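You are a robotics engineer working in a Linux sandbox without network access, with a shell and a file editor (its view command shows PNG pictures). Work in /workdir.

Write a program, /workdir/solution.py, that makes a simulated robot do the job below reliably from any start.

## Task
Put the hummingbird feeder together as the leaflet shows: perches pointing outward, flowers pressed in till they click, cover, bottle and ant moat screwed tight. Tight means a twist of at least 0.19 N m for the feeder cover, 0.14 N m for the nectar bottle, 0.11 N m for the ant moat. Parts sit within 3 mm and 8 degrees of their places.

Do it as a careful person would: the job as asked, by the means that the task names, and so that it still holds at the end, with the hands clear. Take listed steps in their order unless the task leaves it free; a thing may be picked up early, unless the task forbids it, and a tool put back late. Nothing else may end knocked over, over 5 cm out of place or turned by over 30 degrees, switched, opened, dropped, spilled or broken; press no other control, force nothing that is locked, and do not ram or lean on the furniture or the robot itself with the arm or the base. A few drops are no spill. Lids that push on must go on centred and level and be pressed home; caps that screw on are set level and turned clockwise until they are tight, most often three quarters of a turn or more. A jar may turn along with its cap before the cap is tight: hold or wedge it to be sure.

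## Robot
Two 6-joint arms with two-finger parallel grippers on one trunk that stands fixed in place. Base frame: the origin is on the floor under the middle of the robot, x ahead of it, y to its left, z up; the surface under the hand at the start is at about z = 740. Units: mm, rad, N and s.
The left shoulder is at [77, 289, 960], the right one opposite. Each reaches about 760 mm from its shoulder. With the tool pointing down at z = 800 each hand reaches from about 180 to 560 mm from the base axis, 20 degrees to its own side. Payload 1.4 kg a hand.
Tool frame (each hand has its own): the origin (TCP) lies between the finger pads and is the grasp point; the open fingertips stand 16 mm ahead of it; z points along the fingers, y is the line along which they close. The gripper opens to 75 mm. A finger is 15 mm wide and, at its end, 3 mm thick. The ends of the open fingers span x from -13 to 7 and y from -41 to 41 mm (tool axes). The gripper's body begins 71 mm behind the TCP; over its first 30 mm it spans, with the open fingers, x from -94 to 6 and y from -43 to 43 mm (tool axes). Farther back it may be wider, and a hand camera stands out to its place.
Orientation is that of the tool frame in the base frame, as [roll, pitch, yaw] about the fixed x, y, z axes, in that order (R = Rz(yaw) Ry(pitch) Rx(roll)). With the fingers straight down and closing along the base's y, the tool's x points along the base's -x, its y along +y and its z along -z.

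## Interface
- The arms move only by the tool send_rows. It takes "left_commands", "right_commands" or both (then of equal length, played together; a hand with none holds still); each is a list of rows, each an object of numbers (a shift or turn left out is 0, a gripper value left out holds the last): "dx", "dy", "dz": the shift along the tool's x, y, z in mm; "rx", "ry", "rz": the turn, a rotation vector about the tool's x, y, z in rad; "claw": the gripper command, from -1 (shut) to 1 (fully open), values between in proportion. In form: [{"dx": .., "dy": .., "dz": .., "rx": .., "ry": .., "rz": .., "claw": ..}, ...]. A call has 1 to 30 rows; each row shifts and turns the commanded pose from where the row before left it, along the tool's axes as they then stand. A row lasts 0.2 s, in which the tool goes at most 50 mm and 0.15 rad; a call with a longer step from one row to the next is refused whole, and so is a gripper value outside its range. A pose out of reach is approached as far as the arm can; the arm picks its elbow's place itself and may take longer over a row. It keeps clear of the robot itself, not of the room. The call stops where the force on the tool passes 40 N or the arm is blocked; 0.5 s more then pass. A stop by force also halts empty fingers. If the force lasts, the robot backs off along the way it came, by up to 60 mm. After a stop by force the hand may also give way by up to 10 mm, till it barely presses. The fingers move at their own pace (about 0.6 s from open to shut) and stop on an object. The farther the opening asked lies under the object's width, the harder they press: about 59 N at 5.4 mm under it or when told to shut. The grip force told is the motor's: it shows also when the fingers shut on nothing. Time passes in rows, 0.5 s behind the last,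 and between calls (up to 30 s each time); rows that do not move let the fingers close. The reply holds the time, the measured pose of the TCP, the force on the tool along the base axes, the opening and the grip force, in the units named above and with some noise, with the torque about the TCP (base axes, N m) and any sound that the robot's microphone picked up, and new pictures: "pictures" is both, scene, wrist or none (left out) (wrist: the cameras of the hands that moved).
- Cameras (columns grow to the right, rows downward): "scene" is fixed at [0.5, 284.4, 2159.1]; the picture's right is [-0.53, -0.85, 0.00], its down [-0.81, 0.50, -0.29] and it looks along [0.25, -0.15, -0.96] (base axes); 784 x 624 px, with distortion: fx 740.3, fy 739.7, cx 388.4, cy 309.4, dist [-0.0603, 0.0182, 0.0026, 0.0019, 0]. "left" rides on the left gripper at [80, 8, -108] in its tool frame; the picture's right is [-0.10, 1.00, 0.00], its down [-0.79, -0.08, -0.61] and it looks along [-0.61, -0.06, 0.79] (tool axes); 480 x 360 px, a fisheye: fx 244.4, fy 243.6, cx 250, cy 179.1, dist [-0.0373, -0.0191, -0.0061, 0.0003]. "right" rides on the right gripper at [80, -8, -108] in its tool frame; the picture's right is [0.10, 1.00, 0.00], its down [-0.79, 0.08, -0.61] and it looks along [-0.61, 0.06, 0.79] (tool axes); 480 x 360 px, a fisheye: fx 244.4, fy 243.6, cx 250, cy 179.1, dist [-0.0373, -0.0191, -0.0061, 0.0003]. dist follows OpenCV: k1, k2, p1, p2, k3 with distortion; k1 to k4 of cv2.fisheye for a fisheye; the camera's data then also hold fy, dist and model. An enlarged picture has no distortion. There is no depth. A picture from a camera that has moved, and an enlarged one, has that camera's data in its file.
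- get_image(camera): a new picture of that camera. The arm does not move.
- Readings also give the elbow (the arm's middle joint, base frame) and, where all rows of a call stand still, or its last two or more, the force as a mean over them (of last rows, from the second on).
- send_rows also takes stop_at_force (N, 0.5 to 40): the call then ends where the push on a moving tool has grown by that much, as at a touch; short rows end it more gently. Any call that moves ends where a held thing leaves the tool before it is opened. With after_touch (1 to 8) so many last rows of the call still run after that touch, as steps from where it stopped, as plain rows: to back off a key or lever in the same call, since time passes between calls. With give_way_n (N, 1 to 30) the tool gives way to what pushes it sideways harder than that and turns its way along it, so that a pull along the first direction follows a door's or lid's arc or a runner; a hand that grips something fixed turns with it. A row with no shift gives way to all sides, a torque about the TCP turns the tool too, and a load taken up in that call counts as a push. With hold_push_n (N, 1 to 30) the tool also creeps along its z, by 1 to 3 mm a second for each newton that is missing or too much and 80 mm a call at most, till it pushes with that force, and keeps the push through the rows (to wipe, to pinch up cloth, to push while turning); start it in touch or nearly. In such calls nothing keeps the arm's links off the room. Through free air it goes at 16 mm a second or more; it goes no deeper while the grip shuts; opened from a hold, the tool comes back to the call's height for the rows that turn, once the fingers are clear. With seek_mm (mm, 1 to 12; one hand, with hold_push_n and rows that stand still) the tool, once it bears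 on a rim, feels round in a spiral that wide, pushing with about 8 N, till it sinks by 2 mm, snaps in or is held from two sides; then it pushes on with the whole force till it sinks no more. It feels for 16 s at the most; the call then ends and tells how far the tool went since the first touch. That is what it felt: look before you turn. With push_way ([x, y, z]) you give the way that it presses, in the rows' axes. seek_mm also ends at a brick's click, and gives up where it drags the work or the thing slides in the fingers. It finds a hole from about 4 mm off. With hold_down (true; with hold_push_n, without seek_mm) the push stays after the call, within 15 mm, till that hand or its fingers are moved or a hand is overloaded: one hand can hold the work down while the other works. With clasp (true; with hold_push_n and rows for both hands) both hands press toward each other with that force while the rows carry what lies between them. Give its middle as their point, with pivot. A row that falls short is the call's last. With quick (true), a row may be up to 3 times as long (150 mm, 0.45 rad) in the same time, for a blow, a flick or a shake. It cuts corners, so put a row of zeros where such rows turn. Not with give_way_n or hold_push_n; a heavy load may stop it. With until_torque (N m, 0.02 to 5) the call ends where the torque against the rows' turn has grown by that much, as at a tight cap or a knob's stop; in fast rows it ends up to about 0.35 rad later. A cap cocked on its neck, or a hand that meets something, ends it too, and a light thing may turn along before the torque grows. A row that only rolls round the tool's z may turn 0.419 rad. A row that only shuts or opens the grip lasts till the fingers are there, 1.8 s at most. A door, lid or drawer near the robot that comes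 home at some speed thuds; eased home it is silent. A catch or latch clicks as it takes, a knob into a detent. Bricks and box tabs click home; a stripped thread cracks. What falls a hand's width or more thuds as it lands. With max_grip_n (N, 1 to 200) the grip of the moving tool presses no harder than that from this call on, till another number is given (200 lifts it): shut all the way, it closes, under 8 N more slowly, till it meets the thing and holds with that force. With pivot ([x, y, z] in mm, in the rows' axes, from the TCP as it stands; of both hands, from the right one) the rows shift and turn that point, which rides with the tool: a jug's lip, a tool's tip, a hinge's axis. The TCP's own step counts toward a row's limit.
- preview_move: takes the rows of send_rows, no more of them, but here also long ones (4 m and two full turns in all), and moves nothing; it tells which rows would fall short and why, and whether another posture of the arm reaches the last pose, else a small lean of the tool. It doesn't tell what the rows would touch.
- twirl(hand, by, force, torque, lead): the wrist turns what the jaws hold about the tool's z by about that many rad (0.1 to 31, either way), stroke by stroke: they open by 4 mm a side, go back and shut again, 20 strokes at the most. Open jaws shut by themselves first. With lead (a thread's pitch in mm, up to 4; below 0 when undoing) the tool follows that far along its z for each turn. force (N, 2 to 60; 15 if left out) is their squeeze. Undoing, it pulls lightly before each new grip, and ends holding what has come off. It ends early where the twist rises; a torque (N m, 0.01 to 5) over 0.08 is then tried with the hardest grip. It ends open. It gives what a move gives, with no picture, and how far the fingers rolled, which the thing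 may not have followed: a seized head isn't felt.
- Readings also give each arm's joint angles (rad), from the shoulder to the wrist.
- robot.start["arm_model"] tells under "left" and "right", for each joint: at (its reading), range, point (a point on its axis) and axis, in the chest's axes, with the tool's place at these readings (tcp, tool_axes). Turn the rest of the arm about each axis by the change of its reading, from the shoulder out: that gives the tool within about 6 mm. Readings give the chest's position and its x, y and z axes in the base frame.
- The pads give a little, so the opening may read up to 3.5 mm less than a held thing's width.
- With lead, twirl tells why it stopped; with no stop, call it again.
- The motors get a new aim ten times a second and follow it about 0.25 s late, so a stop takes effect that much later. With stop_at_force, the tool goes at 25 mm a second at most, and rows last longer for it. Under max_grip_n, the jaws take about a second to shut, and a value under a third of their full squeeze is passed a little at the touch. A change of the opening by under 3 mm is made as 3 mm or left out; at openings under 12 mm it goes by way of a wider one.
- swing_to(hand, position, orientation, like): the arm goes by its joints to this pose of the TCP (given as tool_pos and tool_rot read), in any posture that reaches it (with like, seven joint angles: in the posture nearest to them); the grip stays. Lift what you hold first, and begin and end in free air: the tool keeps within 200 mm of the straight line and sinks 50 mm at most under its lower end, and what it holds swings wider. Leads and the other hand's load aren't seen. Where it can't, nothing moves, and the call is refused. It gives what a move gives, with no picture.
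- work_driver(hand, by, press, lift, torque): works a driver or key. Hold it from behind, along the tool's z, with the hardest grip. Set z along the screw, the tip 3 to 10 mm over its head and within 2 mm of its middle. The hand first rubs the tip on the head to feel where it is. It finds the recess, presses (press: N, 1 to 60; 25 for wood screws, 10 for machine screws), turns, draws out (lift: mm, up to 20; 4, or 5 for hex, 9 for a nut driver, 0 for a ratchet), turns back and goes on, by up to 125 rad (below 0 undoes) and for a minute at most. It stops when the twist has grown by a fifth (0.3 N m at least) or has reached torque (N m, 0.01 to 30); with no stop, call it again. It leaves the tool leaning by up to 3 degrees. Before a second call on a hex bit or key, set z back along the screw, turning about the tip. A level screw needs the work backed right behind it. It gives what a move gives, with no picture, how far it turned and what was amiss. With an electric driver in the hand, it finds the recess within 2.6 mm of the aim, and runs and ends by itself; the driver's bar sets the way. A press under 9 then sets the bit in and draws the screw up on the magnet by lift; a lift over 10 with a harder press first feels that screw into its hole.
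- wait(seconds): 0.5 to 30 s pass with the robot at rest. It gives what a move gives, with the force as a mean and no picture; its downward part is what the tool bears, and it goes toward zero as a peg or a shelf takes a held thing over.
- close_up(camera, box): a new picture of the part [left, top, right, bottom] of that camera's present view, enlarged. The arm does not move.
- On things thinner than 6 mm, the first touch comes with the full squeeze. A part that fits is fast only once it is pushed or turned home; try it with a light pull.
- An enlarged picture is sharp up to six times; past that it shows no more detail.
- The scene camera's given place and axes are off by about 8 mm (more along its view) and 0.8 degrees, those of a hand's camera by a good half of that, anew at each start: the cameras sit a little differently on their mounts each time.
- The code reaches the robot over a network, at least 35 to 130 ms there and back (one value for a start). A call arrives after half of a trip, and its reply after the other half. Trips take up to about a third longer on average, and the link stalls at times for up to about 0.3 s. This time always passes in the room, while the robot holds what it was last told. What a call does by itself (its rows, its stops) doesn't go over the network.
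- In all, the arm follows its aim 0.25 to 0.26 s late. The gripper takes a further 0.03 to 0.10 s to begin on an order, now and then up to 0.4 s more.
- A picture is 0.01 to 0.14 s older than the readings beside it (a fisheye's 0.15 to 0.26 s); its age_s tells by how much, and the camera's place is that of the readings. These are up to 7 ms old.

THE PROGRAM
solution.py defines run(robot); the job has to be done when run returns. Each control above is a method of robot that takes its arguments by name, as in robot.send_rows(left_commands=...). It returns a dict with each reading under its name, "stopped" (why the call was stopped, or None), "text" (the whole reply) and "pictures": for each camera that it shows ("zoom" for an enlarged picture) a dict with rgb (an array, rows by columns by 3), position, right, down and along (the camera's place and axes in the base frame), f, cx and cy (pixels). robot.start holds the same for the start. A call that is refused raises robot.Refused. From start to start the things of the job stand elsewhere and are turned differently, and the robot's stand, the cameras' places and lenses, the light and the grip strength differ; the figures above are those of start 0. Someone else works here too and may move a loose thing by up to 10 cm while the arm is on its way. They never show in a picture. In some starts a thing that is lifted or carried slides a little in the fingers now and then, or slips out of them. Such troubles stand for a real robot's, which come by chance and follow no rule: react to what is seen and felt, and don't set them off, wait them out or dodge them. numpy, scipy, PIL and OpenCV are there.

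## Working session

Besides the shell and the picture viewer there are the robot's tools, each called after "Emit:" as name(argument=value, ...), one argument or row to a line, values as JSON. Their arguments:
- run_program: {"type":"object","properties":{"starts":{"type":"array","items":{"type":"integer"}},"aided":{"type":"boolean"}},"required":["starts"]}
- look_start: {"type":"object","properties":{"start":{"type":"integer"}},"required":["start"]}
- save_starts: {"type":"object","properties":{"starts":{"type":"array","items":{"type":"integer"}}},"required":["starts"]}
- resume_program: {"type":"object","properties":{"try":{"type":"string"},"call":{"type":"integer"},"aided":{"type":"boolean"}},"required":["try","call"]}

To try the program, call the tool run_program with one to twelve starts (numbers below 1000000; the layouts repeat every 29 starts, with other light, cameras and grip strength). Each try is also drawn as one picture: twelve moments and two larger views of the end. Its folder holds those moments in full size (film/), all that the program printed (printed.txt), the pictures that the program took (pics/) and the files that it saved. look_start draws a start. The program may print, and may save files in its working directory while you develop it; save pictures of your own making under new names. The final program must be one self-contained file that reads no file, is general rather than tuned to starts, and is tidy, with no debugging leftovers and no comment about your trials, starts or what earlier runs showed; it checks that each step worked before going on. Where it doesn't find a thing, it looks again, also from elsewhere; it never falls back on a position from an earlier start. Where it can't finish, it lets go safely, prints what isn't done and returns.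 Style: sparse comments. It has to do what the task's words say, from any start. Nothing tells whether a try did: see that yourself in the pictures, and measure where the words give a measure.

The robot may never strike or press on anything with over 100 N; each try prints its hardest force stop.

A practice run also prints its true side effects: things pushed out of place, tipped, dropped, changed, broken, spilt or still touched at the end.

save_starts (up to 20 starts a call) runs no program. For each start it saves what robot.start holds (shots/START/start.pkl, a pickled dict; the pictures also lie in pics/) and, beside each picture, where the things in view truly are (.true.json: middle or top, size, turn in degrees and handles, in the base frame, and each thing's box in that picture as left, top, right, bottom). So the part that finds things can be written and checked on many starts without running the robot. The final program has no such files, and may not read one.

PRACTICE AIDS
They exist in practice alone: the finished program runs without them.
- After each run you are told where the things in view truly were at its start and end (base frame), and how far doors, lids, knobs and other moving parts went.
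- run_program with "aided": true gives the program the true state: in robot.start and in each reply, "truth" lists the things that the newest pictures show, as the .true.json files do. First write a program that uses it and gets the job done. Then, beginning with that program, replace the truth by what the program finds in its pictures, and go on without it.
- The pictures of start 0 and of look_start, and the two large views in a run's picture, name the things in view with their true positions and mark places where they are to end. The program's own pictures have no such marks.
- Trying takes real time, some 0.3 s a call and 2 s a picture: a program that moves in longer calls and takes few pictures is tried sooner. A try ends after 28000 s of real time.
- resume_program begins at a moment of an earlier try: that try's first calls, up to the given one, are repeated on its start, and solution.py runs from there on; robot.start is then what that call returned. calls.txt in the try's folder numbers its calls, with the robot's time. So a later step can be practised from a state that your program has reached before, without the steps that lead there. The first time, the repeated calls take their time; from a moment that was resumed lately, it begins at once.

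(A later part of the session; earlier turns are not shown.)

```bash
cd /workdir/dev; cat src/h_job.py
```

```text
# ---------------------------------------------------------------- handling

SQUEEZE = {BASIN: [200], COVER: [200], PERCH: [200], FLOWER: [6, 200], BOTTLE: [30], MOAT: [30]}
TILES = np.array([(x, y, TABLE + 8) for x in (310, 470, 630) for y in range(-550, 551, 220)], float)


class Handler:
    """Finds things, picks them up and puts them down."""

    def __init__(self, robot):
        self.robot, self.room = robot, Room(robot)
        self.planner, self.strayed, self.troubled = Planner(self.room), [], set()

    def missing(self):
        return [thing for thing in self.room.things if not thing.known]

    def park(self, *arms):
        for arm in arms:
            if gap(arm.pose(), self.room.home(arm))[0] > 20:
                self.room.travel(arm, self.room.home(arm))

    def view(self, arm, points, distances, rate, *without, **options):
        """Takes the camera to a free viewpoint that has little in its way and rates low by its joint angles and offset."""
        room, place = self.room, points.mean(0)
        floor = TABLE + (70 if not self.missing() else 110 if room.bottle in room.known() else 260 if room.bottle.known else 210)
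        poses = room.viewpoints(arm, place, distances, floor, **options)
        costs = rate(arm.solve(poses)[0], (poses @ arm.camera.local)[:, :3, 3] - place)
        costs += 200 * room.hidden(arm, poses, points, *without) + 1000 * self.planner.failed(arm, poses)
        obstacles, load = room.obstacles(arm), arm.load and (arm.load.shape, arm.load.local)
        free = (pose for pose in poses[np.argsort(costs)[:np.isfinite(costs).sum()]]
                if room.clearance(arm, pose, arm.opening, obstacles, load, 50) > 40)
        for pose in itertools.islice(free, 8):
            with contextlib.suppress(NoWay):
                self.planner.tried = arm, pose
                room.travel(arm, pose)
                return True

    def views(self, count, arm, points, distances, *without, **options):
        """Yields at near and steep viewpoints that show points from different sides."""
        sides = []

        def rate(angles, offsets):
            likeness = np.max([unit(offsets) @ side for side in sides] + [np.full(len(offsets), 0.4)], 0)
            ease = 0.2 * norm(angles[:, 3:]) + 0.2 * norm(offsets) - 100 * unit(offsets)[:, 2]
            return np.where(likeness < 0.95, ease + 250 * likeness, np.inf)

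        while len(sides) < count and self.view(arm, points, distances, rate, *without, **options):
            sides.append(unit(arm.camera.pose()[:3, 3] - points.mean(0)))
            yield

    def survey(self):
        room = self.room
        blind = [arm for arm in room.arms if not room.find_fingers(arm)]
        self.park(*room.arms)
        room.scan(self.missing())
        for arm in room.arms:
            self.calibrate(arm, arm in blind)
            self.park(arm)
        self.search(self.missing())
        room.footprints = [thing.corners() for thing in room.known()]

    def calibrate(self, arm, blind):
        """Looks at the large things from postures that differ most, which shows the arm's errors."""
        room, postures = self.room, [arm.solve(arm.pose())[0]]
        blind = blind and not room.find_fingers(arm)
        marks = sorted((thing for thing in room.known() if thing.shape in FLAT[:3]),
                       key=lambda thing: norm(thing.middle() - arm.shoulder[:3, 3]))
        for mark in [*marks[:2], room.basin, *marks[:2]]:
            if mark.known and self.view(arm, mark.middle()[None], (240, 310, 380),
                                        lambda angles, _: -np.min([norm(angles - posture) for posture in postures], 0), mark):
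                postures.append(arm.solve(arm.pose())[0])
                blind = blind and not room.find_fingers(arm)
                if room.look(arm, mark) is False:
                    self.lose(mark)
                if self.missing():
                    room.discover(room.snap(arm.camera), self.missing(), limit=1)

    def lose(self, thing):
        if self.room.holder(thing):
            self.room.holder(thing).load = None
        thing.hang(None, thing.pose(), np.eye(6))
        thing.known = thing.fitted = False
        self.strayed.append(thing)

    def search(self, things, lenience=0.0):
        """Looks for lost things with the hands' cameras where they are, from above, and then from place to place."""
        room, tiles, visited = self.room, list(TILES), []

        def lost():
            return [thing for thing in things if not thing.known]

        def visit(place, count, distances):
            arm = room.arms[int(place[1] < 0)]
            self.park(room.other(arm))
            for _ in self.views(count, arm, place + box((-8, 8), (-8, 8), [0]), distances):
                room.discover(room.snap(arm.camera), lost() if lenience else self.missing(), lenience)
                if not lost():
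                    return

        room.hints = []
        for arm in room.arms:
            if lost() and gap(arm.pose(), room.home(arm))[0] > 20:
                room.discover(room.snap(arm.camera), lost())
        if lost():
            self.park(*room.arms)
            room.scan(self.missing())
        while lost() and tiles:
            shapes, last = [thing.shape for thing in lost()], lost()[0].middle()
            hints = [place for shape, place in room.hints if shape in shapes] + [last] * bool(last[2] > 500)
            hints = [place for place in hints if all(norm(place - spot) > 45 for spot in visited)]
            if hints and len(visited) < 6:
                visited.append(min(hints, key=lambda place: norm(place - last)))
                visit(visited[-1], 2, (220, 280))
            else:
                tiles.sort(key=lambda place: norm(place - last))
                visit(tiles.pop(0), 1, (260, 330))
                if len(tiles) % 6 == 0:
                    room.discover(room.snap(room.scene), lost())

    def sight(self, arm, thing, *focus):
        seen = self.room.look(arm, thing, *focus)
        if seen is False and (thing is not arm.load or not arm.holds()):
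            self.lose(thing)
            raise Setback(f'the {thing.shape.name} is not where it was')
        return seen

    def nearest_arm(self, place):
        """The arm nearest to a place, with the other out of its way."""
        arm = min(self.room.arms, key=lambda arm: norm(arm.shoulder[:3, 3] - place))
        self.park(self.room.other(arm))
        return arm

    def examine(self, thing):
        arm = self.nearest_arm(thing.middle())
        for _ in self.views(2, arm, thing.middle()[None], (190, 240, 300), thing):
            self.sight(arm, thing)
            self.room.look_around(arm, thing)

    def close_on(self, arm, thing, grip):
        arm.hold = grip
        for force in SQUEEZE[thing.shape]:
            arm.grip(0, force)
            print('   gripped', self.robot.n, thing.shape.name, arm.opening, grip.width, round(grip.cost, 1), arm.reply[arm.side + '_wrist_force'])  # DEV
            if grip.kind == 'rough':
                grip.width = max(arm.opening, 8)
            if not arm.holds():
                raise Setback(f'the grip on the {thing.shape.name} failed')

    def grasp(self, arm, thing, grip, tool):
        """Closes a hand on a thing, unless it turns out to lie otherwise than was planned for."""
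        room, planned, root = self.room, thing.pose(), self.room.root(thing)
        hold = inverse(planned) @ tool

        def aim():
            self.sight(arm, root)
            return renewed()

        def renewed():
            pose = thing.shape.nearest(thing.pose(), planned) @ hold
            floor = max(TABLE, thing.corners()[:, 2].min())
            return shift(z=max(0, floor + 1 - moved(pose, gripper(grip.opening).hull)[:, 2].min())) @ pose

        def as_planned():
            return alike(planned, thing.shape.nearest(thing.pose(), planned))

        def spare(pose):
            return room.clearance(arm, pose, grip.opening, room.obstacles(arm, thing))

        self.park(room.other(arm))
        self.planner.tried, least = (arm, tool), min(spare(tool), 1.5) - 1.3
        room.travel(arm, tool @ shift(z=-50), grip.opening)
        for back in (22, 0):
            goal = aim()
            if back and root is thing:
                room.look_around(arm, thing)
                goal = renewed()
            if not as_planned() or spare(goal) < least:
                print('   replan', self.robot.n, as_planned(), spare(goal), least)  # DEV
                return False
            miss = arm.approach(goal @ shift(z=-back), goal @ shift(z=-back - 12), 0.9, 1 if back else 4,
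                                aim if thing.shape is FLOWER and not back else None)
        if not as_planned():
            return False
        if miss > (3 if thing.shape in HANDLES else 5):
            raise Setback(f'the hand did not get to the {thing.shape.name}')
        print('   aimed', self.robot.n, untwist(inverse(arm.pose()) @ thing.shape.nearest(thing.pose(), planned) @ hold))  # DEV
        self.close_on(arm, thing, grip)
        aside = untwist(inverse(arm.pose()) @ thing.shape.nearest(thing.pose(), planned) @ hold)[1]
        root.local = shift(*(-aside * arm.pose()[:3, 1])) @ root.local
        return True

    def way_out(self, thing):
        """Shifts that lift a thing; if it lies under another, they draw it out first."""
        room = self.room
        points = np.vstack([moved(other.pose(), other.shape.surface) for other in room.known(thing)])
        points = points[points[:, 2] > thing.corners()[:, 2].min() + 2]

        def spare(way):
            near = moved(inverse(way @ thing.pose()), points)
            return min(piece.distance(near, 3) for piece in thing.shape.pieces)

        least = min(spare(np.eye(4)), 2) - 1
        for reach, heading in [(0, 0), *itertools.product((15, 30, 45), range(0, 360, 30))]:
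            x, y, _ = moved(turn(Z, heading), (reach, 0, 0))
            ways = [shift(x / 2, y / 2, 3), *(shift(x, y, z) for z in (3, 10, 17, 25))]
            if all(spare(way) > least for way in ways):
                return ways if reach else [shift(z=12), shift(z=25)]
        return [shift(z=12), shift(z=25)]

    def pick(self, arm, thing, grip, tool):
        if self.grasp(arm, thing, grip, tool):
            thing.hang(arm.hand, thing.pose(), variance(1.5, 1.5, 1.5, 4, 4, 4))
            arm.load = thing
            ways = self.way_out(thing)
            print('   way out', ways[-1][:3, 3]) if len(ways) > 2 else 0  # DEV
            arm.go(np.repeat(ways @ arm.pose(), 1 + (len(ways) > 2), 0))
            self.sight(arm, thing)

    def release(self, arm, parent=None, slack=1.0):
        thing = arm.load
        arm.grip(arm.hold.opening)
        thing.hang(parent, thing.pose(), variance(*[slack] * 3, *[2 * slack] * 3))
        arm.load = None

    def set_down(self, arm, tool):
        room, thing = self.room, arm.load
        self.planner.tried = arm, tool
        room.travel(arm, shift(z=20) @ tool)
        held = thing.local
        self.sight(arm, thing)
        if gap(held, thing.local)[1] > 14:
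            return
        tips = moved(tool, gripper(arm.hold.opening).hull) - (0, 0, 2.5)
        tool = shift(z=TABLE - np.vstack([moved(tool @ thing.local, thing.shape.corners), tips])[:, 2].min()) @ tool
        arm.approach(shift(z=4) @ tool, shift(z=16) @ tool, 1.5, 2)
        arm.line(shift(z=-1.5) @ tool, 3.0)
        self.release(arm, slack=3.0)
        if thing.shape in FLAT:
            room.lay(thing, thing.pose(), 4, 4)
        arm.line(arm.pose() @ shift(z=-45))
        self.sight(arm, thing)

    def fetch(self, thing, goals):
        """Gets a thing into a hand that can take it to one of the goals: that arm, and its tool's pose there."""
        if thing in self.troubled and not self.room.holder(thing):
            thing.failures += 1
            self.examine(thing)
        self.troubled.add(thing)
        for _ in range(12):
            moves = self.planner.plan(thing, goals or self.planner.rests(thing))
            arm, grip, take, leave, there = moves[0]
            print(' plan', self.robot.n, thing.shape.name, [(m[0].side, m[1].kind, round(180 - tilt(m[2])), round(180 - tilt(m[3])), m[3][:3, 3].round()) for m in moves])  # DEV
            if arm.load is not thing:
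                self.pick(arm, thing, grip, take)
            elif not there:
                self.set_down(arm, leave)
            else:
                self.troubled.discard(thing)
                return arm, leave
        raise Setback(f'the {thing.shape.name} could not be taken the right way round')

    def carry(self, thing, goals=None):
        """Sets a thing down at one of the goals, or else on any free spot."""
        for _ in range(3):
            self.set_down(*self.fetch(thing, goals))
            if not self.room.holder(thing):
                return
        raise Setback(f'the {thing.shape.name} keeps turning in the hand')

    def empty_hands(self, keep=None):
        for arm in self.room.arms:
            if arm.load not in (None, keep):
                self.carry(arm.load)

    def back_off(self):
        """After a setback: notes what has slipped out, lets go of what is not carried and draws the hands back."""
        self.planner.shun()
        for arm in self.room.arms:
            if arm.load and not arm.holds():
                self.lose(arm.load)
            if not arm.load and arm.hold and arm.opening < arm.hold.opening - 5:
                arm.grip(arm.hold.opening)
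            if gap(arm.pose(), self.room.home(arm))[0] > 20:
                ways = [shift(z=30) @ arm.pose()] * bool(arm.load) + [arm.pose() @ shift(z=-back) for back in (40, 20)]
                arm.line(next((way for way in ways if arm.solve(way)[1] > 0), arm.pose()))

    def attempt(self, step, *arguments, tries=8):
        for _ in range(tries):
            try:
                return step(*arguments)
            except (Setback, self.robot.Refused, np.linalg.LinAlgError, cv2.error) as error:
                trouble = error
                print('Setback:', trouble)
                print('SETBACK', self.robot.n, trouble)  # DEV
                self.back_off()
        raise Unfinished(trouble)

    def give_up(self):
        """Puts down what the hands hold and draws them back."""
            self.attempt(self.empty_hands, tries=3)
        for arm in self.room.arms:
                if arm.load:
                    arm.line(shift(z=TABLE - arm.load.corners()[:, 2].min()) @ arm.pose(), 5.0, stop_at_force=10)
                    self.release(arm)
                self.back_off()
                self.attempt(self.park, arm, tries=3)
```

```bash
cd /workdir/dev; cat src/g_plan.py src/b_shapes.py
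```

```text
# ---------------------------------------------------------------- planning

class Grip:
    """A way to hold a shape: tool poses in its frame, one for each turn of it that makes no difference."""

    def __init__(self, poses, width, opening, cost, kind):
        self.poses, self.width, self.opening, self.cost, self.kind = poses, width, opening, cost, kind


def grip_margin(shape, hold, width):
    """By how much the hand may be off before its pads miss the gripped faces or land on wider parts."""
    points = moved(inverse(hold), shape.surface)
    depth, wider = pad_depth(points), abs(points[:, 1]) > width / 2 + 1.3
    if min(piece.distance(points, 5) for piece in gripper(width + 2.5).pieces) < 0.3:
        return -np.inf
    near = ~wider & (depth > -3)
    bites = [depth[near & (out > out[near].max() - 0.4)].max() for out in (points[:, 1], -points[:, 1])]
    return min(min(bites) - 1, -depth[wider & (abs(points[:, 1]) < width / 2 + 10)].max(initial=-9))


def make_grips(shape, spins, *families):
    """Families give kind, frames whose y is the closing line, width, opening, pitches, depths and cost.

    Of the depths, the surest is kept, and the shallowest that will do: it leaves most room at the fingertips.
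    """
    grips = []
    for kind, bases, width, opening, pitches, depths, cost in families:
        for base, pitch in itertools.product(bases, pitches):
            options = []
            for rank, depth in enumerate(depths):
                holds = [base @ turn(Y, 180 - pitch) @ shift(x=aside, z=-depth) for aside in (1.5, -0.5, 3.5)]
                risks = [1.6 * max(2.4 - grip_margin(shape, hold, width), 0) ** 2 + 0.1 * i for i, hold in enumerate(holds)]
                if min(risks) < 5:
                    options.append(Grip(spins @ holds[np.argmin(risks)], width, opening, cost + 0.12 * rank + min(risks), kind))
            grips += dict.fromkeys(sorted(options, key=lambda grip: grip.cost)[:1] + options[-1:])
    return grips


def all_grips():
    round_spins, both = turn(Z, np.arange(0, 360, 20)), turn(Z, np.array([0, 180]))
    circle = range(-180, 180, 10)
    return {
        BASIN: make_grips(BASIN, BASIN.symmetries,
                          ('main', shift(77, 0, 9) @ both, 19.5, 40, range(-30, 51, 10), (10, 13), 0)),
        COVER: make_grips(COVER, round_spins, ('main', [shift(z=22)], 36.8, 56, range(-30, 51, 10), (9, 12), 0)),
        PERCH: make_grips(PERCH, np.eye(4)[None],
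                          ('main', shift(2.5, 0, 7) @ both, 15.6, 31, circle, (11, 13.5), 0),
                          ('rod', [shift(23, 0, 7.88) @ turn(X, roll) @ end for roll in range(0, 360, 15) for end in both],
                           5.3, 19, (-15, 0, 20, 40), (11,), 1.5),
                          ('ends', shift(2.5, 0, 7.88) @ both @ turn(Z, 90), 18.6, 34, (-70, -55, -40, -28, 28, 40, 55, 70), (20.8,), 3.0),
                          ('peg', shift(0, 0, 0.8) @ turn(X, np.array([-90, 90])), 25, 40, circle, (11,), 2.0)),
        FLOWER: make_grips(FLOWER, round_spins,
                           ('main', [shift(z=8.3)], 13.6, 29, circle, np.arange(10, 17.0), 0),
                           ('petals', [shift(z=1.2)], 26.5, 42, circle, (8, 10, 12), 1.2)),
        BOTTLE: make_grips(BOTTLE, round_spins,
                           ('main', [shift(z=95)], 55.4, 75, range(-150, 151, 10), (3,), 0),
                           ('main', [shift(z=72), shift(z=120)], 55.4, 75, range(-150, 151, 10), (3,), 0.4),
                           ('neck', [shift(z=11)], 26, 46, range(-150, 151, 10), (8,), 3.0)),
        MOAT: make_grips(MOAT, round_spins, ('main', [shift(z=24.5)], 44.2, 64, circle, (6, 10), 0)),
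    }


# Poses in which a part may be set down between two grips, with their cost.
RESTS = {BASIN: [(way, 0) for way in turns([0], 0, (0, 24, 48))], COVER: [(np.eye(4), 0)],
         PERCH: [(way, 0) for way in turns([PERCH_REST], 30)],
         FLOWER: [(np.eye(4), 0.3)] + [(way, 0) for way in turns([46, 124], 30)]
         + [(way, 1.0) for way in turns([60, 110], 30)],
         BOTTLE: [(way, 0) for way in turns([90], 20)],
         MOAT: [(np.eye(4), 0)] + [(way, 0) for way in turns([90], 30)] + [(way, 1.0) for way in turns([12], 30)]}
HANDLES = {PERCH: (2.5, 0, 7), FLOWER: (0, 0, 5.5), MOAT: (0, 0, 23)}
REGRIP = 5.0


def feeder_radius(thing):
    """How far from the feeder's axis a loose thing has to lie; the cover goes on before the perches."""
    return 95.0 if thing.shape is COVER else 122.0


class Planner:
    def __init__(self, room):
        self.room, self.grips, self.reserved = room, all_grips(), None
        self.tried, self.shunned = None, []

    def shun(self):
        """Steers later plans away from the tool pose that was tried last."""
        self.shunned += [self.tried] * bool(self.tried)
        self.tried = None

    def failed(self, arm, poses):
        """How often an arm had a setback at poses much like these."""
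        return sum(((poses[..., :3, :3] * tool[:3, :3]).sum((-1, -2)) > 2.8) & (norm(poses[..., :3, 3] - tool[:3, 3]) < 25)
                   for other, tool in self.shunned if other is arm)

    def free_places(self, *without):
        """Grid points over the part of the table that things have stood on, with the free radius at each."""
        axes, low, high = self.room.ground()
        grid = np.stack(np.meshgrid(*(np.arange(a, b, 10) for a, b in zip(low, high))), -1).reshape(-1, 2)
        inside = np.minimum(grid - low, high - grid).min(1)
        points = np.vstack([moved(thing.pose(), thing.shape.surface) for thing in self.room.known(*without)])
        return grid @ axes, cKDTree(points[:, :2]).query(grid @ axes)[0], inside

    def way(self, place):
        """Where the feeder's axis passes on its way to a place: once it has parts, it is slid there."""
        basin = self.room.basin
        return np.linspace(basin.pose()[:2, 3], place, 7)[1 if self.room.parts(basin) else -1:]

    def spots(self, thing):
        places, free, inside = self.free_places(thing)
        size = norm(thing.shape.corners[:, :2] if thing.shape in FLAT else thing.shape.corners - thing.shape.centre).max()
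        if self.reserved is not None:
            free = np.minimum(free, norm(places - self.way(self.reserved)[:, None]).min(0) - feeder_radius(thing))
        lack = np.maximum(np.maximum(size + 12 - free, (min(size, 45) - inside) / 4), 0)
        reach = [norm(places - arm.shoulder[:2, 3]) for arm in self.room.arms]
        base = 3 * np.clip(size + 55 - free, 0, None) + 0.1 * norm(places - thing.middle()[:2]) + np.where(lack < 7, 60 * lack, np.inf)
        wishes = [np.maximum(*reach), norm(places - thing.middle()[:2])]
        wishes += [abs(radius - best) for radius in reach for best in (400, 470)]
        chosen = []
        for wish in wishes:
            cost = base + wish + sum(500 * (norm(places - spot) < 45) for spot in chosen)
            if np.isfinite(cost.min()):
                chosen.append(places[cost.argmin()])
        return chosen

    def rests(self, thing):
        """Poses to set a thing down in, with their costs. A small one may also stay turned as it is."""
        ways, arm = [(way, TABLE, cost) for way, cost in RESTS[thing.shape]], self.room.holder(thing)
        if thing.shape in HANDLES:
            drop = thing.corners()[:, 2].min() - moved(arm.pose(), gripper(arm.hold.opening).hull)[:, 2].min() if arm else -9
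            ways += [(turn(Z, yaw) @ thing.pose(), TABLE + np.clip(drop + 3, 0, 12), 4.0 if arm else 1.0) for yaw in range(0, 360, 30)]
        return [(thing.shape.resting(way, spot, floor), cost) for spot in self.spots(thing) for way, floor, cost in ways]

    def strain(self, arm, poses, opening, floor=TABLE):
        """How awkward tool poses are for an arm's joints, and a guess at their crowding from the surface below."""
        spare = arm.solve(poses)[1]
        lowest = (poses[..., 2, :3] @ gripper(opening).hull.T).min(-1) + poses[..., 2, 3] - floor
        lean = 180 - tilt(poses)
        cost = 9 / np.maximum(spare, 3) + (lean / 50) ** 2 + 2.5 * self.failed(arm, poses)
        return np.where((spare > 3) & (lowest > 1.5), cost, np.inf), 4 / np.clip(lowest, 1.5, 3.2)

    @staticmethod
    def slant(shape, poses):
        """The cost of fitting: seen from above, a large part hides its seat; a leaning hand skids with a small one."""
        if shape in (BOTTLE, MOAT):
            return np.clip(12 * poses[..., 2, 0] - 1, 0, 4)
        view = np.degrees(np.arcsin(-poses[..., 2, :3] @ (-0.6, 0, 0.8)))
        return (np.clip(168 - tilt(poses), 0, None) / 10) ** 2 + (np.clip(48 - view, 0, None) / 11) ** 2

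    def crowding(self, arm, tool, opening, obstacles):
        """The cost of what stands near a grip and its approach."""
        if min(arm.solve(shift(z=25) @ tool)[1], arm.solve(tool @ shift(z=-45))[1]) < 1.5:
            return np.inf
        spare = np.inf
        for back in (0, 20, 45):
            spare = min(spare, self.room.clearance(arm, tool @ shift(z=-back), opening, obstacles))
            if spare < -0.5:
                return np.inf
        return 4.0 / spare if spare > 1 else 12 - 8 * spare

    def pinches(self, arm, thing):
        """Grips that take a part as it lies, however it may turn as the fingers close. They only serve to set it down."""
        handle, usual = moved(thing.pose(), HANDLES[thing.shape]), self.grips[thing.shape][0].poses
        heading = np.degrees(np.arctan2(*(handle - arm.shoulder[:3, 3])[1::-1]))
        yaw, lean, roll, aside, depth = np.random.default_rng(0).uniform((-55, 0, -118, -1, 9), (55, 62, 118, 4, 15), (20000, 5)).T
        tools = pointing_down(handle, heading + yaw, lean, roll)
        tools[..., 3] += aside[:, None] * tools[..., 0] - depth[:, None] * tools[..., 2]
        for hold in inverse(thing.pose()) @ tools[self.strain(arm, tools, 24)[0] < np.inf][:700]:
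            points = moved(inverse(hold), thing.shape.surface)
            points = points[pad_depth(points) > -1.5]
            first, second = (points[side > side.max() - 1].mean(0) for side in (points[:, 1], -points[:, 1]))
            width = np.ptp(points[:, 1])
            skew = norm((first - second)[::2]) / width
            if skew < 0.6 and pad_depth(np.array([first, second])).min() > 1.5:
                poses = usual @ inverse(usual[0]) @ hold @ shift(y=(first + second)[1] / 2)
                yield arm, Grip(poses, width, width + 10, 4 + 8 * skew + width / 6, 'rough')

    def drag(self, thing, way):
        """The best arm, grip and tool pose to shift a thing over the table."""
        options = []
        for arm, grip in itertools.product(self.room.arms, self.grips[thing.shape]):
            tools = thing.pose() @ grip.poses
            costs = self.strain(arm, np.array([tools, way @ tools]), grip.opening)[0].sum(0) + grip.cost
            options += [(cost, arm, grip, tool) for cost, tool in zip(costs, tools) if cost < np.inf]
        obstacles = {arm: self.room.obstacles(arm, thing, parked=True) for arm in self.room.arms}
        for _, arm, grip, tool in sorted(options, key=lambda option: option[0]):
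            if self.crowding(arm, tool, grip.opening, obstacles[arm]) < 2:
                return arm, grip, tool
        raise Setback(f'no way was found to shift the {thing.shape.name}')

    def plan(self, thing, goals):
        moves = self.cheapest(thing, goals)[1]
        if not moves:
            raise Setback(f'no way was found to take the {thing.shape.name} to its place')
        return moves

    def cheapest(self, thing, goals):
        """The cost and the chain of moves (arm, grip, tool pose to take it, tool pose to leave it, whether at a goal)."""
        holds = [(arm, grip) for arm in self.room.arms for grip in self.grips[thing.shape]]
        best = self.chain(thing, holds, [], goals)
        if best[0] > 2 * REGRIP + 2:
            best = min(best, self.chain(thing, holds, self.rests(thing), goals), key=lambda result: result[0])
        if best[0] > 2 * REGRIP + 12 and thing.shape in HANDLES and not thing.parent:
            holds += [hold for arm in self.room.arms for hold in self.pinches(arm, thing)]
            best = min(best, self.chain(thing, holds, self.rests(thing), goals), key=lambda result: result[0])
        return best

    def chain(self, thing, holds, rests, goals):
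        holder = self.room.holder(thing)
        if holder:
            used = holder.hold
            poses = used.poses @ inverse(used.poses[0]) @ inverse(thing.local)
            holds = holds + [(holder, Grip(poses, used.width, used.opening, used.cost, used.kind))]
        places = np.array([thing.pose()] + [pose for pose, _ in rests] + [pose for pose, _ in goals])
        tolls = np.array([0] + [cost for _, cost in rests + goals])
        first_goal = len(places) - len(goals)
        seats = norm(places[:, :2, 3] - self.room.basin.pose()[:2, 3]) < 80 * (thing is not self.room.basin)
        seats[:first_goal] = False
        floors = np.where(seats, np.minimum(places[:, 2, 3] - 1, TABLE + 35), TABLE)[:, None]
        costs, guesses = np.stack([self.strain(arm, places[:, None] @ grip.poses, grip.opening, floors) for arm, grip in holds], 2)
        costs += guesses + [[grip.cost / 2] for _, grip in holds]
        if thing.shape not in FLAT:
            costs[seats] += np.stack([self.slant(thing.shape, places[seats, None] @ grip.poses) for _, grip in holds], 1)
        costs[first_goal:, [grip.kind == 'rough' for _, grip in holds]] = np.inf
        if holder:
            costs[0] = np.inf
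            costs[0, -1] = 0
        obstacles = {arm: self.room.obstacles(arm, thing, parked=True) for arm in self.room.arms}
        checked, best = set(), costs.min(2)
        for _ in range(1500 if goals else 0):
            steps = self.shortest(best, tolls, first_goal, bool(holder))
            if steps is None:
                break
            total, steps = steps
            visits = [(place, hold, costs[place, hold].argmin()) for start, hold, end in steps for place in (start, end)]
            fresh = [visit for visit in visits[bool(holder):] if visit not in checked]
            if not fresh:
                tools = [places[place] @ holds[hold][1].poses[spin] for place, hold, spin in visits]
                return total, [(*holds[hold], tools[2 * i], tools[2 * i + 1], end >= first_goal)
                               for i, (_, hold, end) in enumerate(steps)]
            for place, hold, spin in fresh:
                arm, grip = holds[hold]
                checked.add((place, hold, spin))
                crowding = self.crowding(arm, places[place] @ grip.poses[spin], grip.opening, obstacles[arm])
                costs[place, hold, spin] += crowding - guesses[place, hold, spin]
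                best[place, hold] = costs[place, hold].min()
        return np.inf, None

    @staticmethod
    def shortest(costs, tolls, first_goal, held):
        """Cheapest run of (place, hold, place) from place 0 to a goal."""
        reached, layers, result = np.r_[0, np.full(len(costs) - 1, np.inf)], [], None
        for depth in range(4 if first_goal > 1 else 1):
            taking = reached[:first_goal, None] + costs[:first_goal]
            if held and depth:
                taking[:, -1] = np.inf
            leaving = taking.min(0) + costs
            reached = leaving.min(1) + tolls + REGRIP
            reached[0] = np.inf
            layers.append((taking.argmin(0), leaving.argmin(1)))
            end = first_goal + reached[first_goal:].argmin()
            if reached[end] < (result[0] if result else np.inf):
                result = reached[end], []
                for starts, holds in layers[::-1]:
                    result[1].insert(0, (starts[holds[end]], holds[end], end))
                    end = starts[holds[end]]
        return result
# ------------------------------------------------------------------ shapes

def lathe(profile, sides=32, centre=(0, 0)):
    angle = np.arange(sides) * 2 * np.pi / sides
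    ring = np.c_[np.cos(angle), np.sin(angle)] * 2 / (1 + np.cos(np.pi / sides))
    return np.vstack([np.c_[centre + radius * ring, np.full(sides, z)] for radius, z in profile])


def box(xs, ys, zs):
    return np.array(list(itertools.product(xs, ys, zs)), float)


def bevelled(xs, ys, zs, bevel):
    bounds = np.array([xs, ys, zs])
    return np.vstack([box(*(bounds + np.outer(inset, (bevel, -bevel)))) for inset in 1 - np.eye(3)])


def rod(start, end, radius, sides=12):
    along = np.subtract(end, start)
    axes = np.linalg.svd(along[None])[2][::-1].T
    axes[:, 2] = unit(along)
    return moved(frame(axes, start), lathe([(radius, 0), (radius, norm(along))], sides))


def fivefold(points):
    return [moved(turn(Z, angle), points) for angle in FIFTHS]


class Convex:
    def __init__(self, corners, colour=None):
        self.corners, self.colour = corners, colour
        self.low, self.high = corners.min(0), corners.max(0)
        self.centre, self.radius = (self.low + self.high) / 2, norm(self.high - self.low) / 2
        hull = ConvexHull(corners)
        self.faces, self.planes = corners[hull.simplices], np.unique(hull.equations.round(4), axis=0)

    def entry(self, eye, rays):
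        """How many of their lengths the rays run before they enter."""
        slope = rays @ self.planes[:, :3].T
        run = -(self.planes[:, :3] @ eye + self.planes[:, 3]) / np.where(slope == 0, 1e-12, slope)
        near, far = np.where(slope < 0, run, -np.inf).max(1), np.where(slope < 0, np.inf, run).min(1)
        return np.where((0 < near) & (near < far), near, np.inf)

    def distance(self, points, limit):
        inside = (points > self.low - limit) & (points < self.high + limit)
        near = points[inside[:, 0] & inside[:, 1] & inside[:, 2]]
        return (near @ self.planes[:, :3].T + self.planes[:, 3]).max(1).min(initial=limit)

    def surface(self, spacing):
        points = [self.corners]
        for face in self.faces:
            count = int(norm(face - np.roll(face, 1, 0)).max() / spacing * 1.5) + 1
            a, b = np.nonzero(np.tri(count + 1))
            points.append(np.c_[count - a, a - b, b] @ face / count)
        points = np.vstack(points)
        return points[np.unique((points / spacing).round(), axis=0, return_index=True)[1]]


class Shape:
    """Convex pieces, with the dark holes and red rings drawn on them."""

    def __init__(self, name, colour, pieces, holes=(), rings=(), pale=(), folds=1, spacing=3.0, berth=0.0):
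        self.name, self.colour, self.holes, self.rings = name, colour, list(holes), rings
        self.symmetries = turn(Z, np.arange(folds) * 360 / folds)
        self.pieces = [Convex(p, colour) for p in pieces] + [Convex(p, 'pale') for p in pale]
        self.corners = np.vstack([piece.corners for piece in self.pieces])
        self.centre = (self.corners.min(0) + self.corners.max(0)) / 2
        self.radius = norm(self.corners - self.centre).max()
        self.hull = self.corners[ConvexHull(self.corners).vertices]
        self.spacing, self.berth, self.core = spacing, berth, max(self.pieces, key=lambda piece: piece.radius)

    def surface(self):
        points = np.vstack([piece.surface(self.spacing) for piece in self.pieces])
        return points + np.sign(points) * (self.berth, self.berth, 0)

    def carrying(self, parts):
        """A copy that includes other shapes, given with their poses on this one and whether their turn is known."""
        whole = copy.copy(self)
        whole.pieces = self.pieces + [Convex(moved(pose, piece.corners), piece.colour)
                                      for shape, pose, _ in parts for piece in shape.pieces]
        whole.holes = self.holes + [moved(pose, hole) for shape, pose, sure in parts if sure for hole in shape.holes]
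        return whole

    def nearest(self, pose, other):
        """Of the poses that look just like pose, the one most like other."""
        twins = pose @ self.symmetries
        return twins[(twins[:, :3, :3] * other[:3, :3]).sum((1, 2)).argmax()]

    def resting(self, pose, place, floor=TABLE):
        """The shape, turned as pose, with its middle over place and its foot on the floor."""
        corners = self.corners @ pose[:3, :3].T
        middle = pose[:2, :3] @ self.centre
        return frame(pose[:3, :3], (*(place[:2] - middle), floor - corners[:, 2].min()))


LUG_RADIUS, LUG_TOP = 74.3, 15.25
PORT_RADIUS, COVER_FACE, SOCKET_TOP = 43.5, 11.9, 29.2
PEG, STEM = 11.73, 8.2
MOAT_RING = [(7.75 * np.cos(a), 0, 56 + 7.75 * np.sin(a)) for a in np.arange(13) * np.pi / 6]

BASIN = Shape('basin', 'red',
              [lathe([(59.3, 3.2), (59.3, 26.6)], 48)] + fivefold(box((54, 87), (-9.75, 9.75), (0, LUG_TOP))),
              fivefold(box((LUG_RADIUS - 4.1, LUG_RADIUS + 4.1), (-5.06, 5.06), [LUG_TOP])), folds=5, spacing=4)
COVER = Shape('cover', 'red',
              [lathe([(64.2, 0), (64.2, 9.9), (62.2, COVER_FACE)], 48), lathe([(18.4, COVER_FACE), (18.4, SOCKET_TOP)])],
              fivefold(lathe([(4.1, COVER_FACE)], 16, (PORT_RADIUS, 0))) + [lathe([(13.3, SOCKET_TOP)], 24)],
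              folds=5, spacing=4)
PERCH = Shape('perch', 'green',
              [bevelled((-6.57, 12.03), (-7.8, 7.8), (0, 13.74), 0.63), bevelled((-3.62, 3.62), (-4.81, 4.81), (-PEG, 1), 0.69),
               rod((11, 0, 7.88), (35.95, 0, 7.88), 2.68), rod((35.95, -17.63, 7.88), (35.95, 17.63, 7.88), 2.68)], spacing=2)
FLOWER = Shape('flower', 'yellow',
               [lathe([(6.82, 0), (6.82, 11.3), (5.55, 12.6)], 20), lathe([(2.3, -STEM), (3.76, 1.46 - STEM), (3.76, 0)], 16)]
               + fivefold(lathe([(6.75, 0), (6.75, 2.2), (6.55, 2.7)], 20) * (1.137, 1, 1) + (6.4, 0, 0)),
               [lathe([(1.55, 12.6)], 12)], folds=5, spacing=2)
BOTTLE = Shape('bottle', 'red', [lathe([(2.65, 162.6), (2.65, 172.3), (1.9, 173.4)], 12), lathe([(11.8, 158), (11.8, 162.6)], 20)],
               rings=[(27.75, 67.2), (27.75, 95.4), (27.75, 123.4)], folds=72, spacing=5,
               pale=[lathe([(13, 0), (13, 23.8)]), lathe([(13, 23.8), (23.9, 30.7), (27, 38.6), (27.7, 48.3), (27.7, 146.2),
                                                          (23.8, 154.3), (11, 157.9)])])
MOAT = Shape('moat', 'red',
             [lathe([(13.8, 0), (13.8, 12)]), lathe([(20.8, 12), (22.1, 14.7), (22.1, 34.8)]), rod((0, 0, 34.8), (0, 0, 48.3), 2.2)]
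             + [rod(a, b, 1.72, 6) for a, b in zip(MOAT_RING, MOAT_RING[1:])], folds=2)
BOARD = Shape('board', 'wood', [bevelled((-135, 135), (-65, 65), (0, 20), 1.5)], folds=2, spacing=5, berth=1.0)
BLOCK = Shape('block', 'wood', [bevelled((-50, 50), (-45, 45), (0, 30), 1.5)], [lathe([(13.4, 30)], 24)],
              folds=2, spacing=5, berth=1.0)

# Sections through a finger: z, front x, back x, outer y, inner y.
FINGER = ((16, 4.9, -6.8, 2.5, 0), (15, 5.9, -7.8, 2.7, 0), (-10, 5.4, -27.7, 7.5, 0.5), (-28, 6.3, -45.7, 14.2, 2.1),
          (-42, 6.1, -68, 20.5, 2), (-50, 7, -92, 24, 0), (-64, 7, -92, 24, 0))
MOUNT = {'left': frame(cv2.Rodrigues(np.array([-0.4955, -0.5472, 1.6019]))[0], (79.8, 8, -108.1)),
         'right': frame(cv2.Rodrigues(np.array([-0.5334, -0.4834, 1.4164]))[0], (79.8, -8, -108.8))}


def fingers(opening, spans=((0, 3), (2, 4), (3, 5), (4, 7)), fullness=0.5):
    return [np.array([(x, side * (opening / 2 + y), z) for z, front, back, outer, inner in FINGER[first:last]
                      for x, y in ((front, inner), (back, inner), (front, outer),
                                   (front - 3 + fullness * (back - front), outer))])
            for side in (1, -1) for first, last in spans]


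def pad_depth(points):
    """How far points in the tool's frame lie inside the outline of the finger pads."""
    x, z = points[:, 0], points[:, 2]
    return np.minimum(np.minimum(16 - z, 5.7 - x), 0.78 * x - 0.62 * z + 15.4)


def gripper(opening):
    return gripper_shape(round(opening))


@functools.cache
def gripper_shape(opening):
    body = [box((-97, 12), (-46, 46), (-100, -59)), lathe([(38, -175), (38, -100)], 10, (-44, 0)),
            box((42, 100), (-22, 22), (-132, -101)), box((0, 42), (-14, 14), (-140, -108))]
    return Shape('gripper', 'black', fingers(opening) + body, spacing=20)
```

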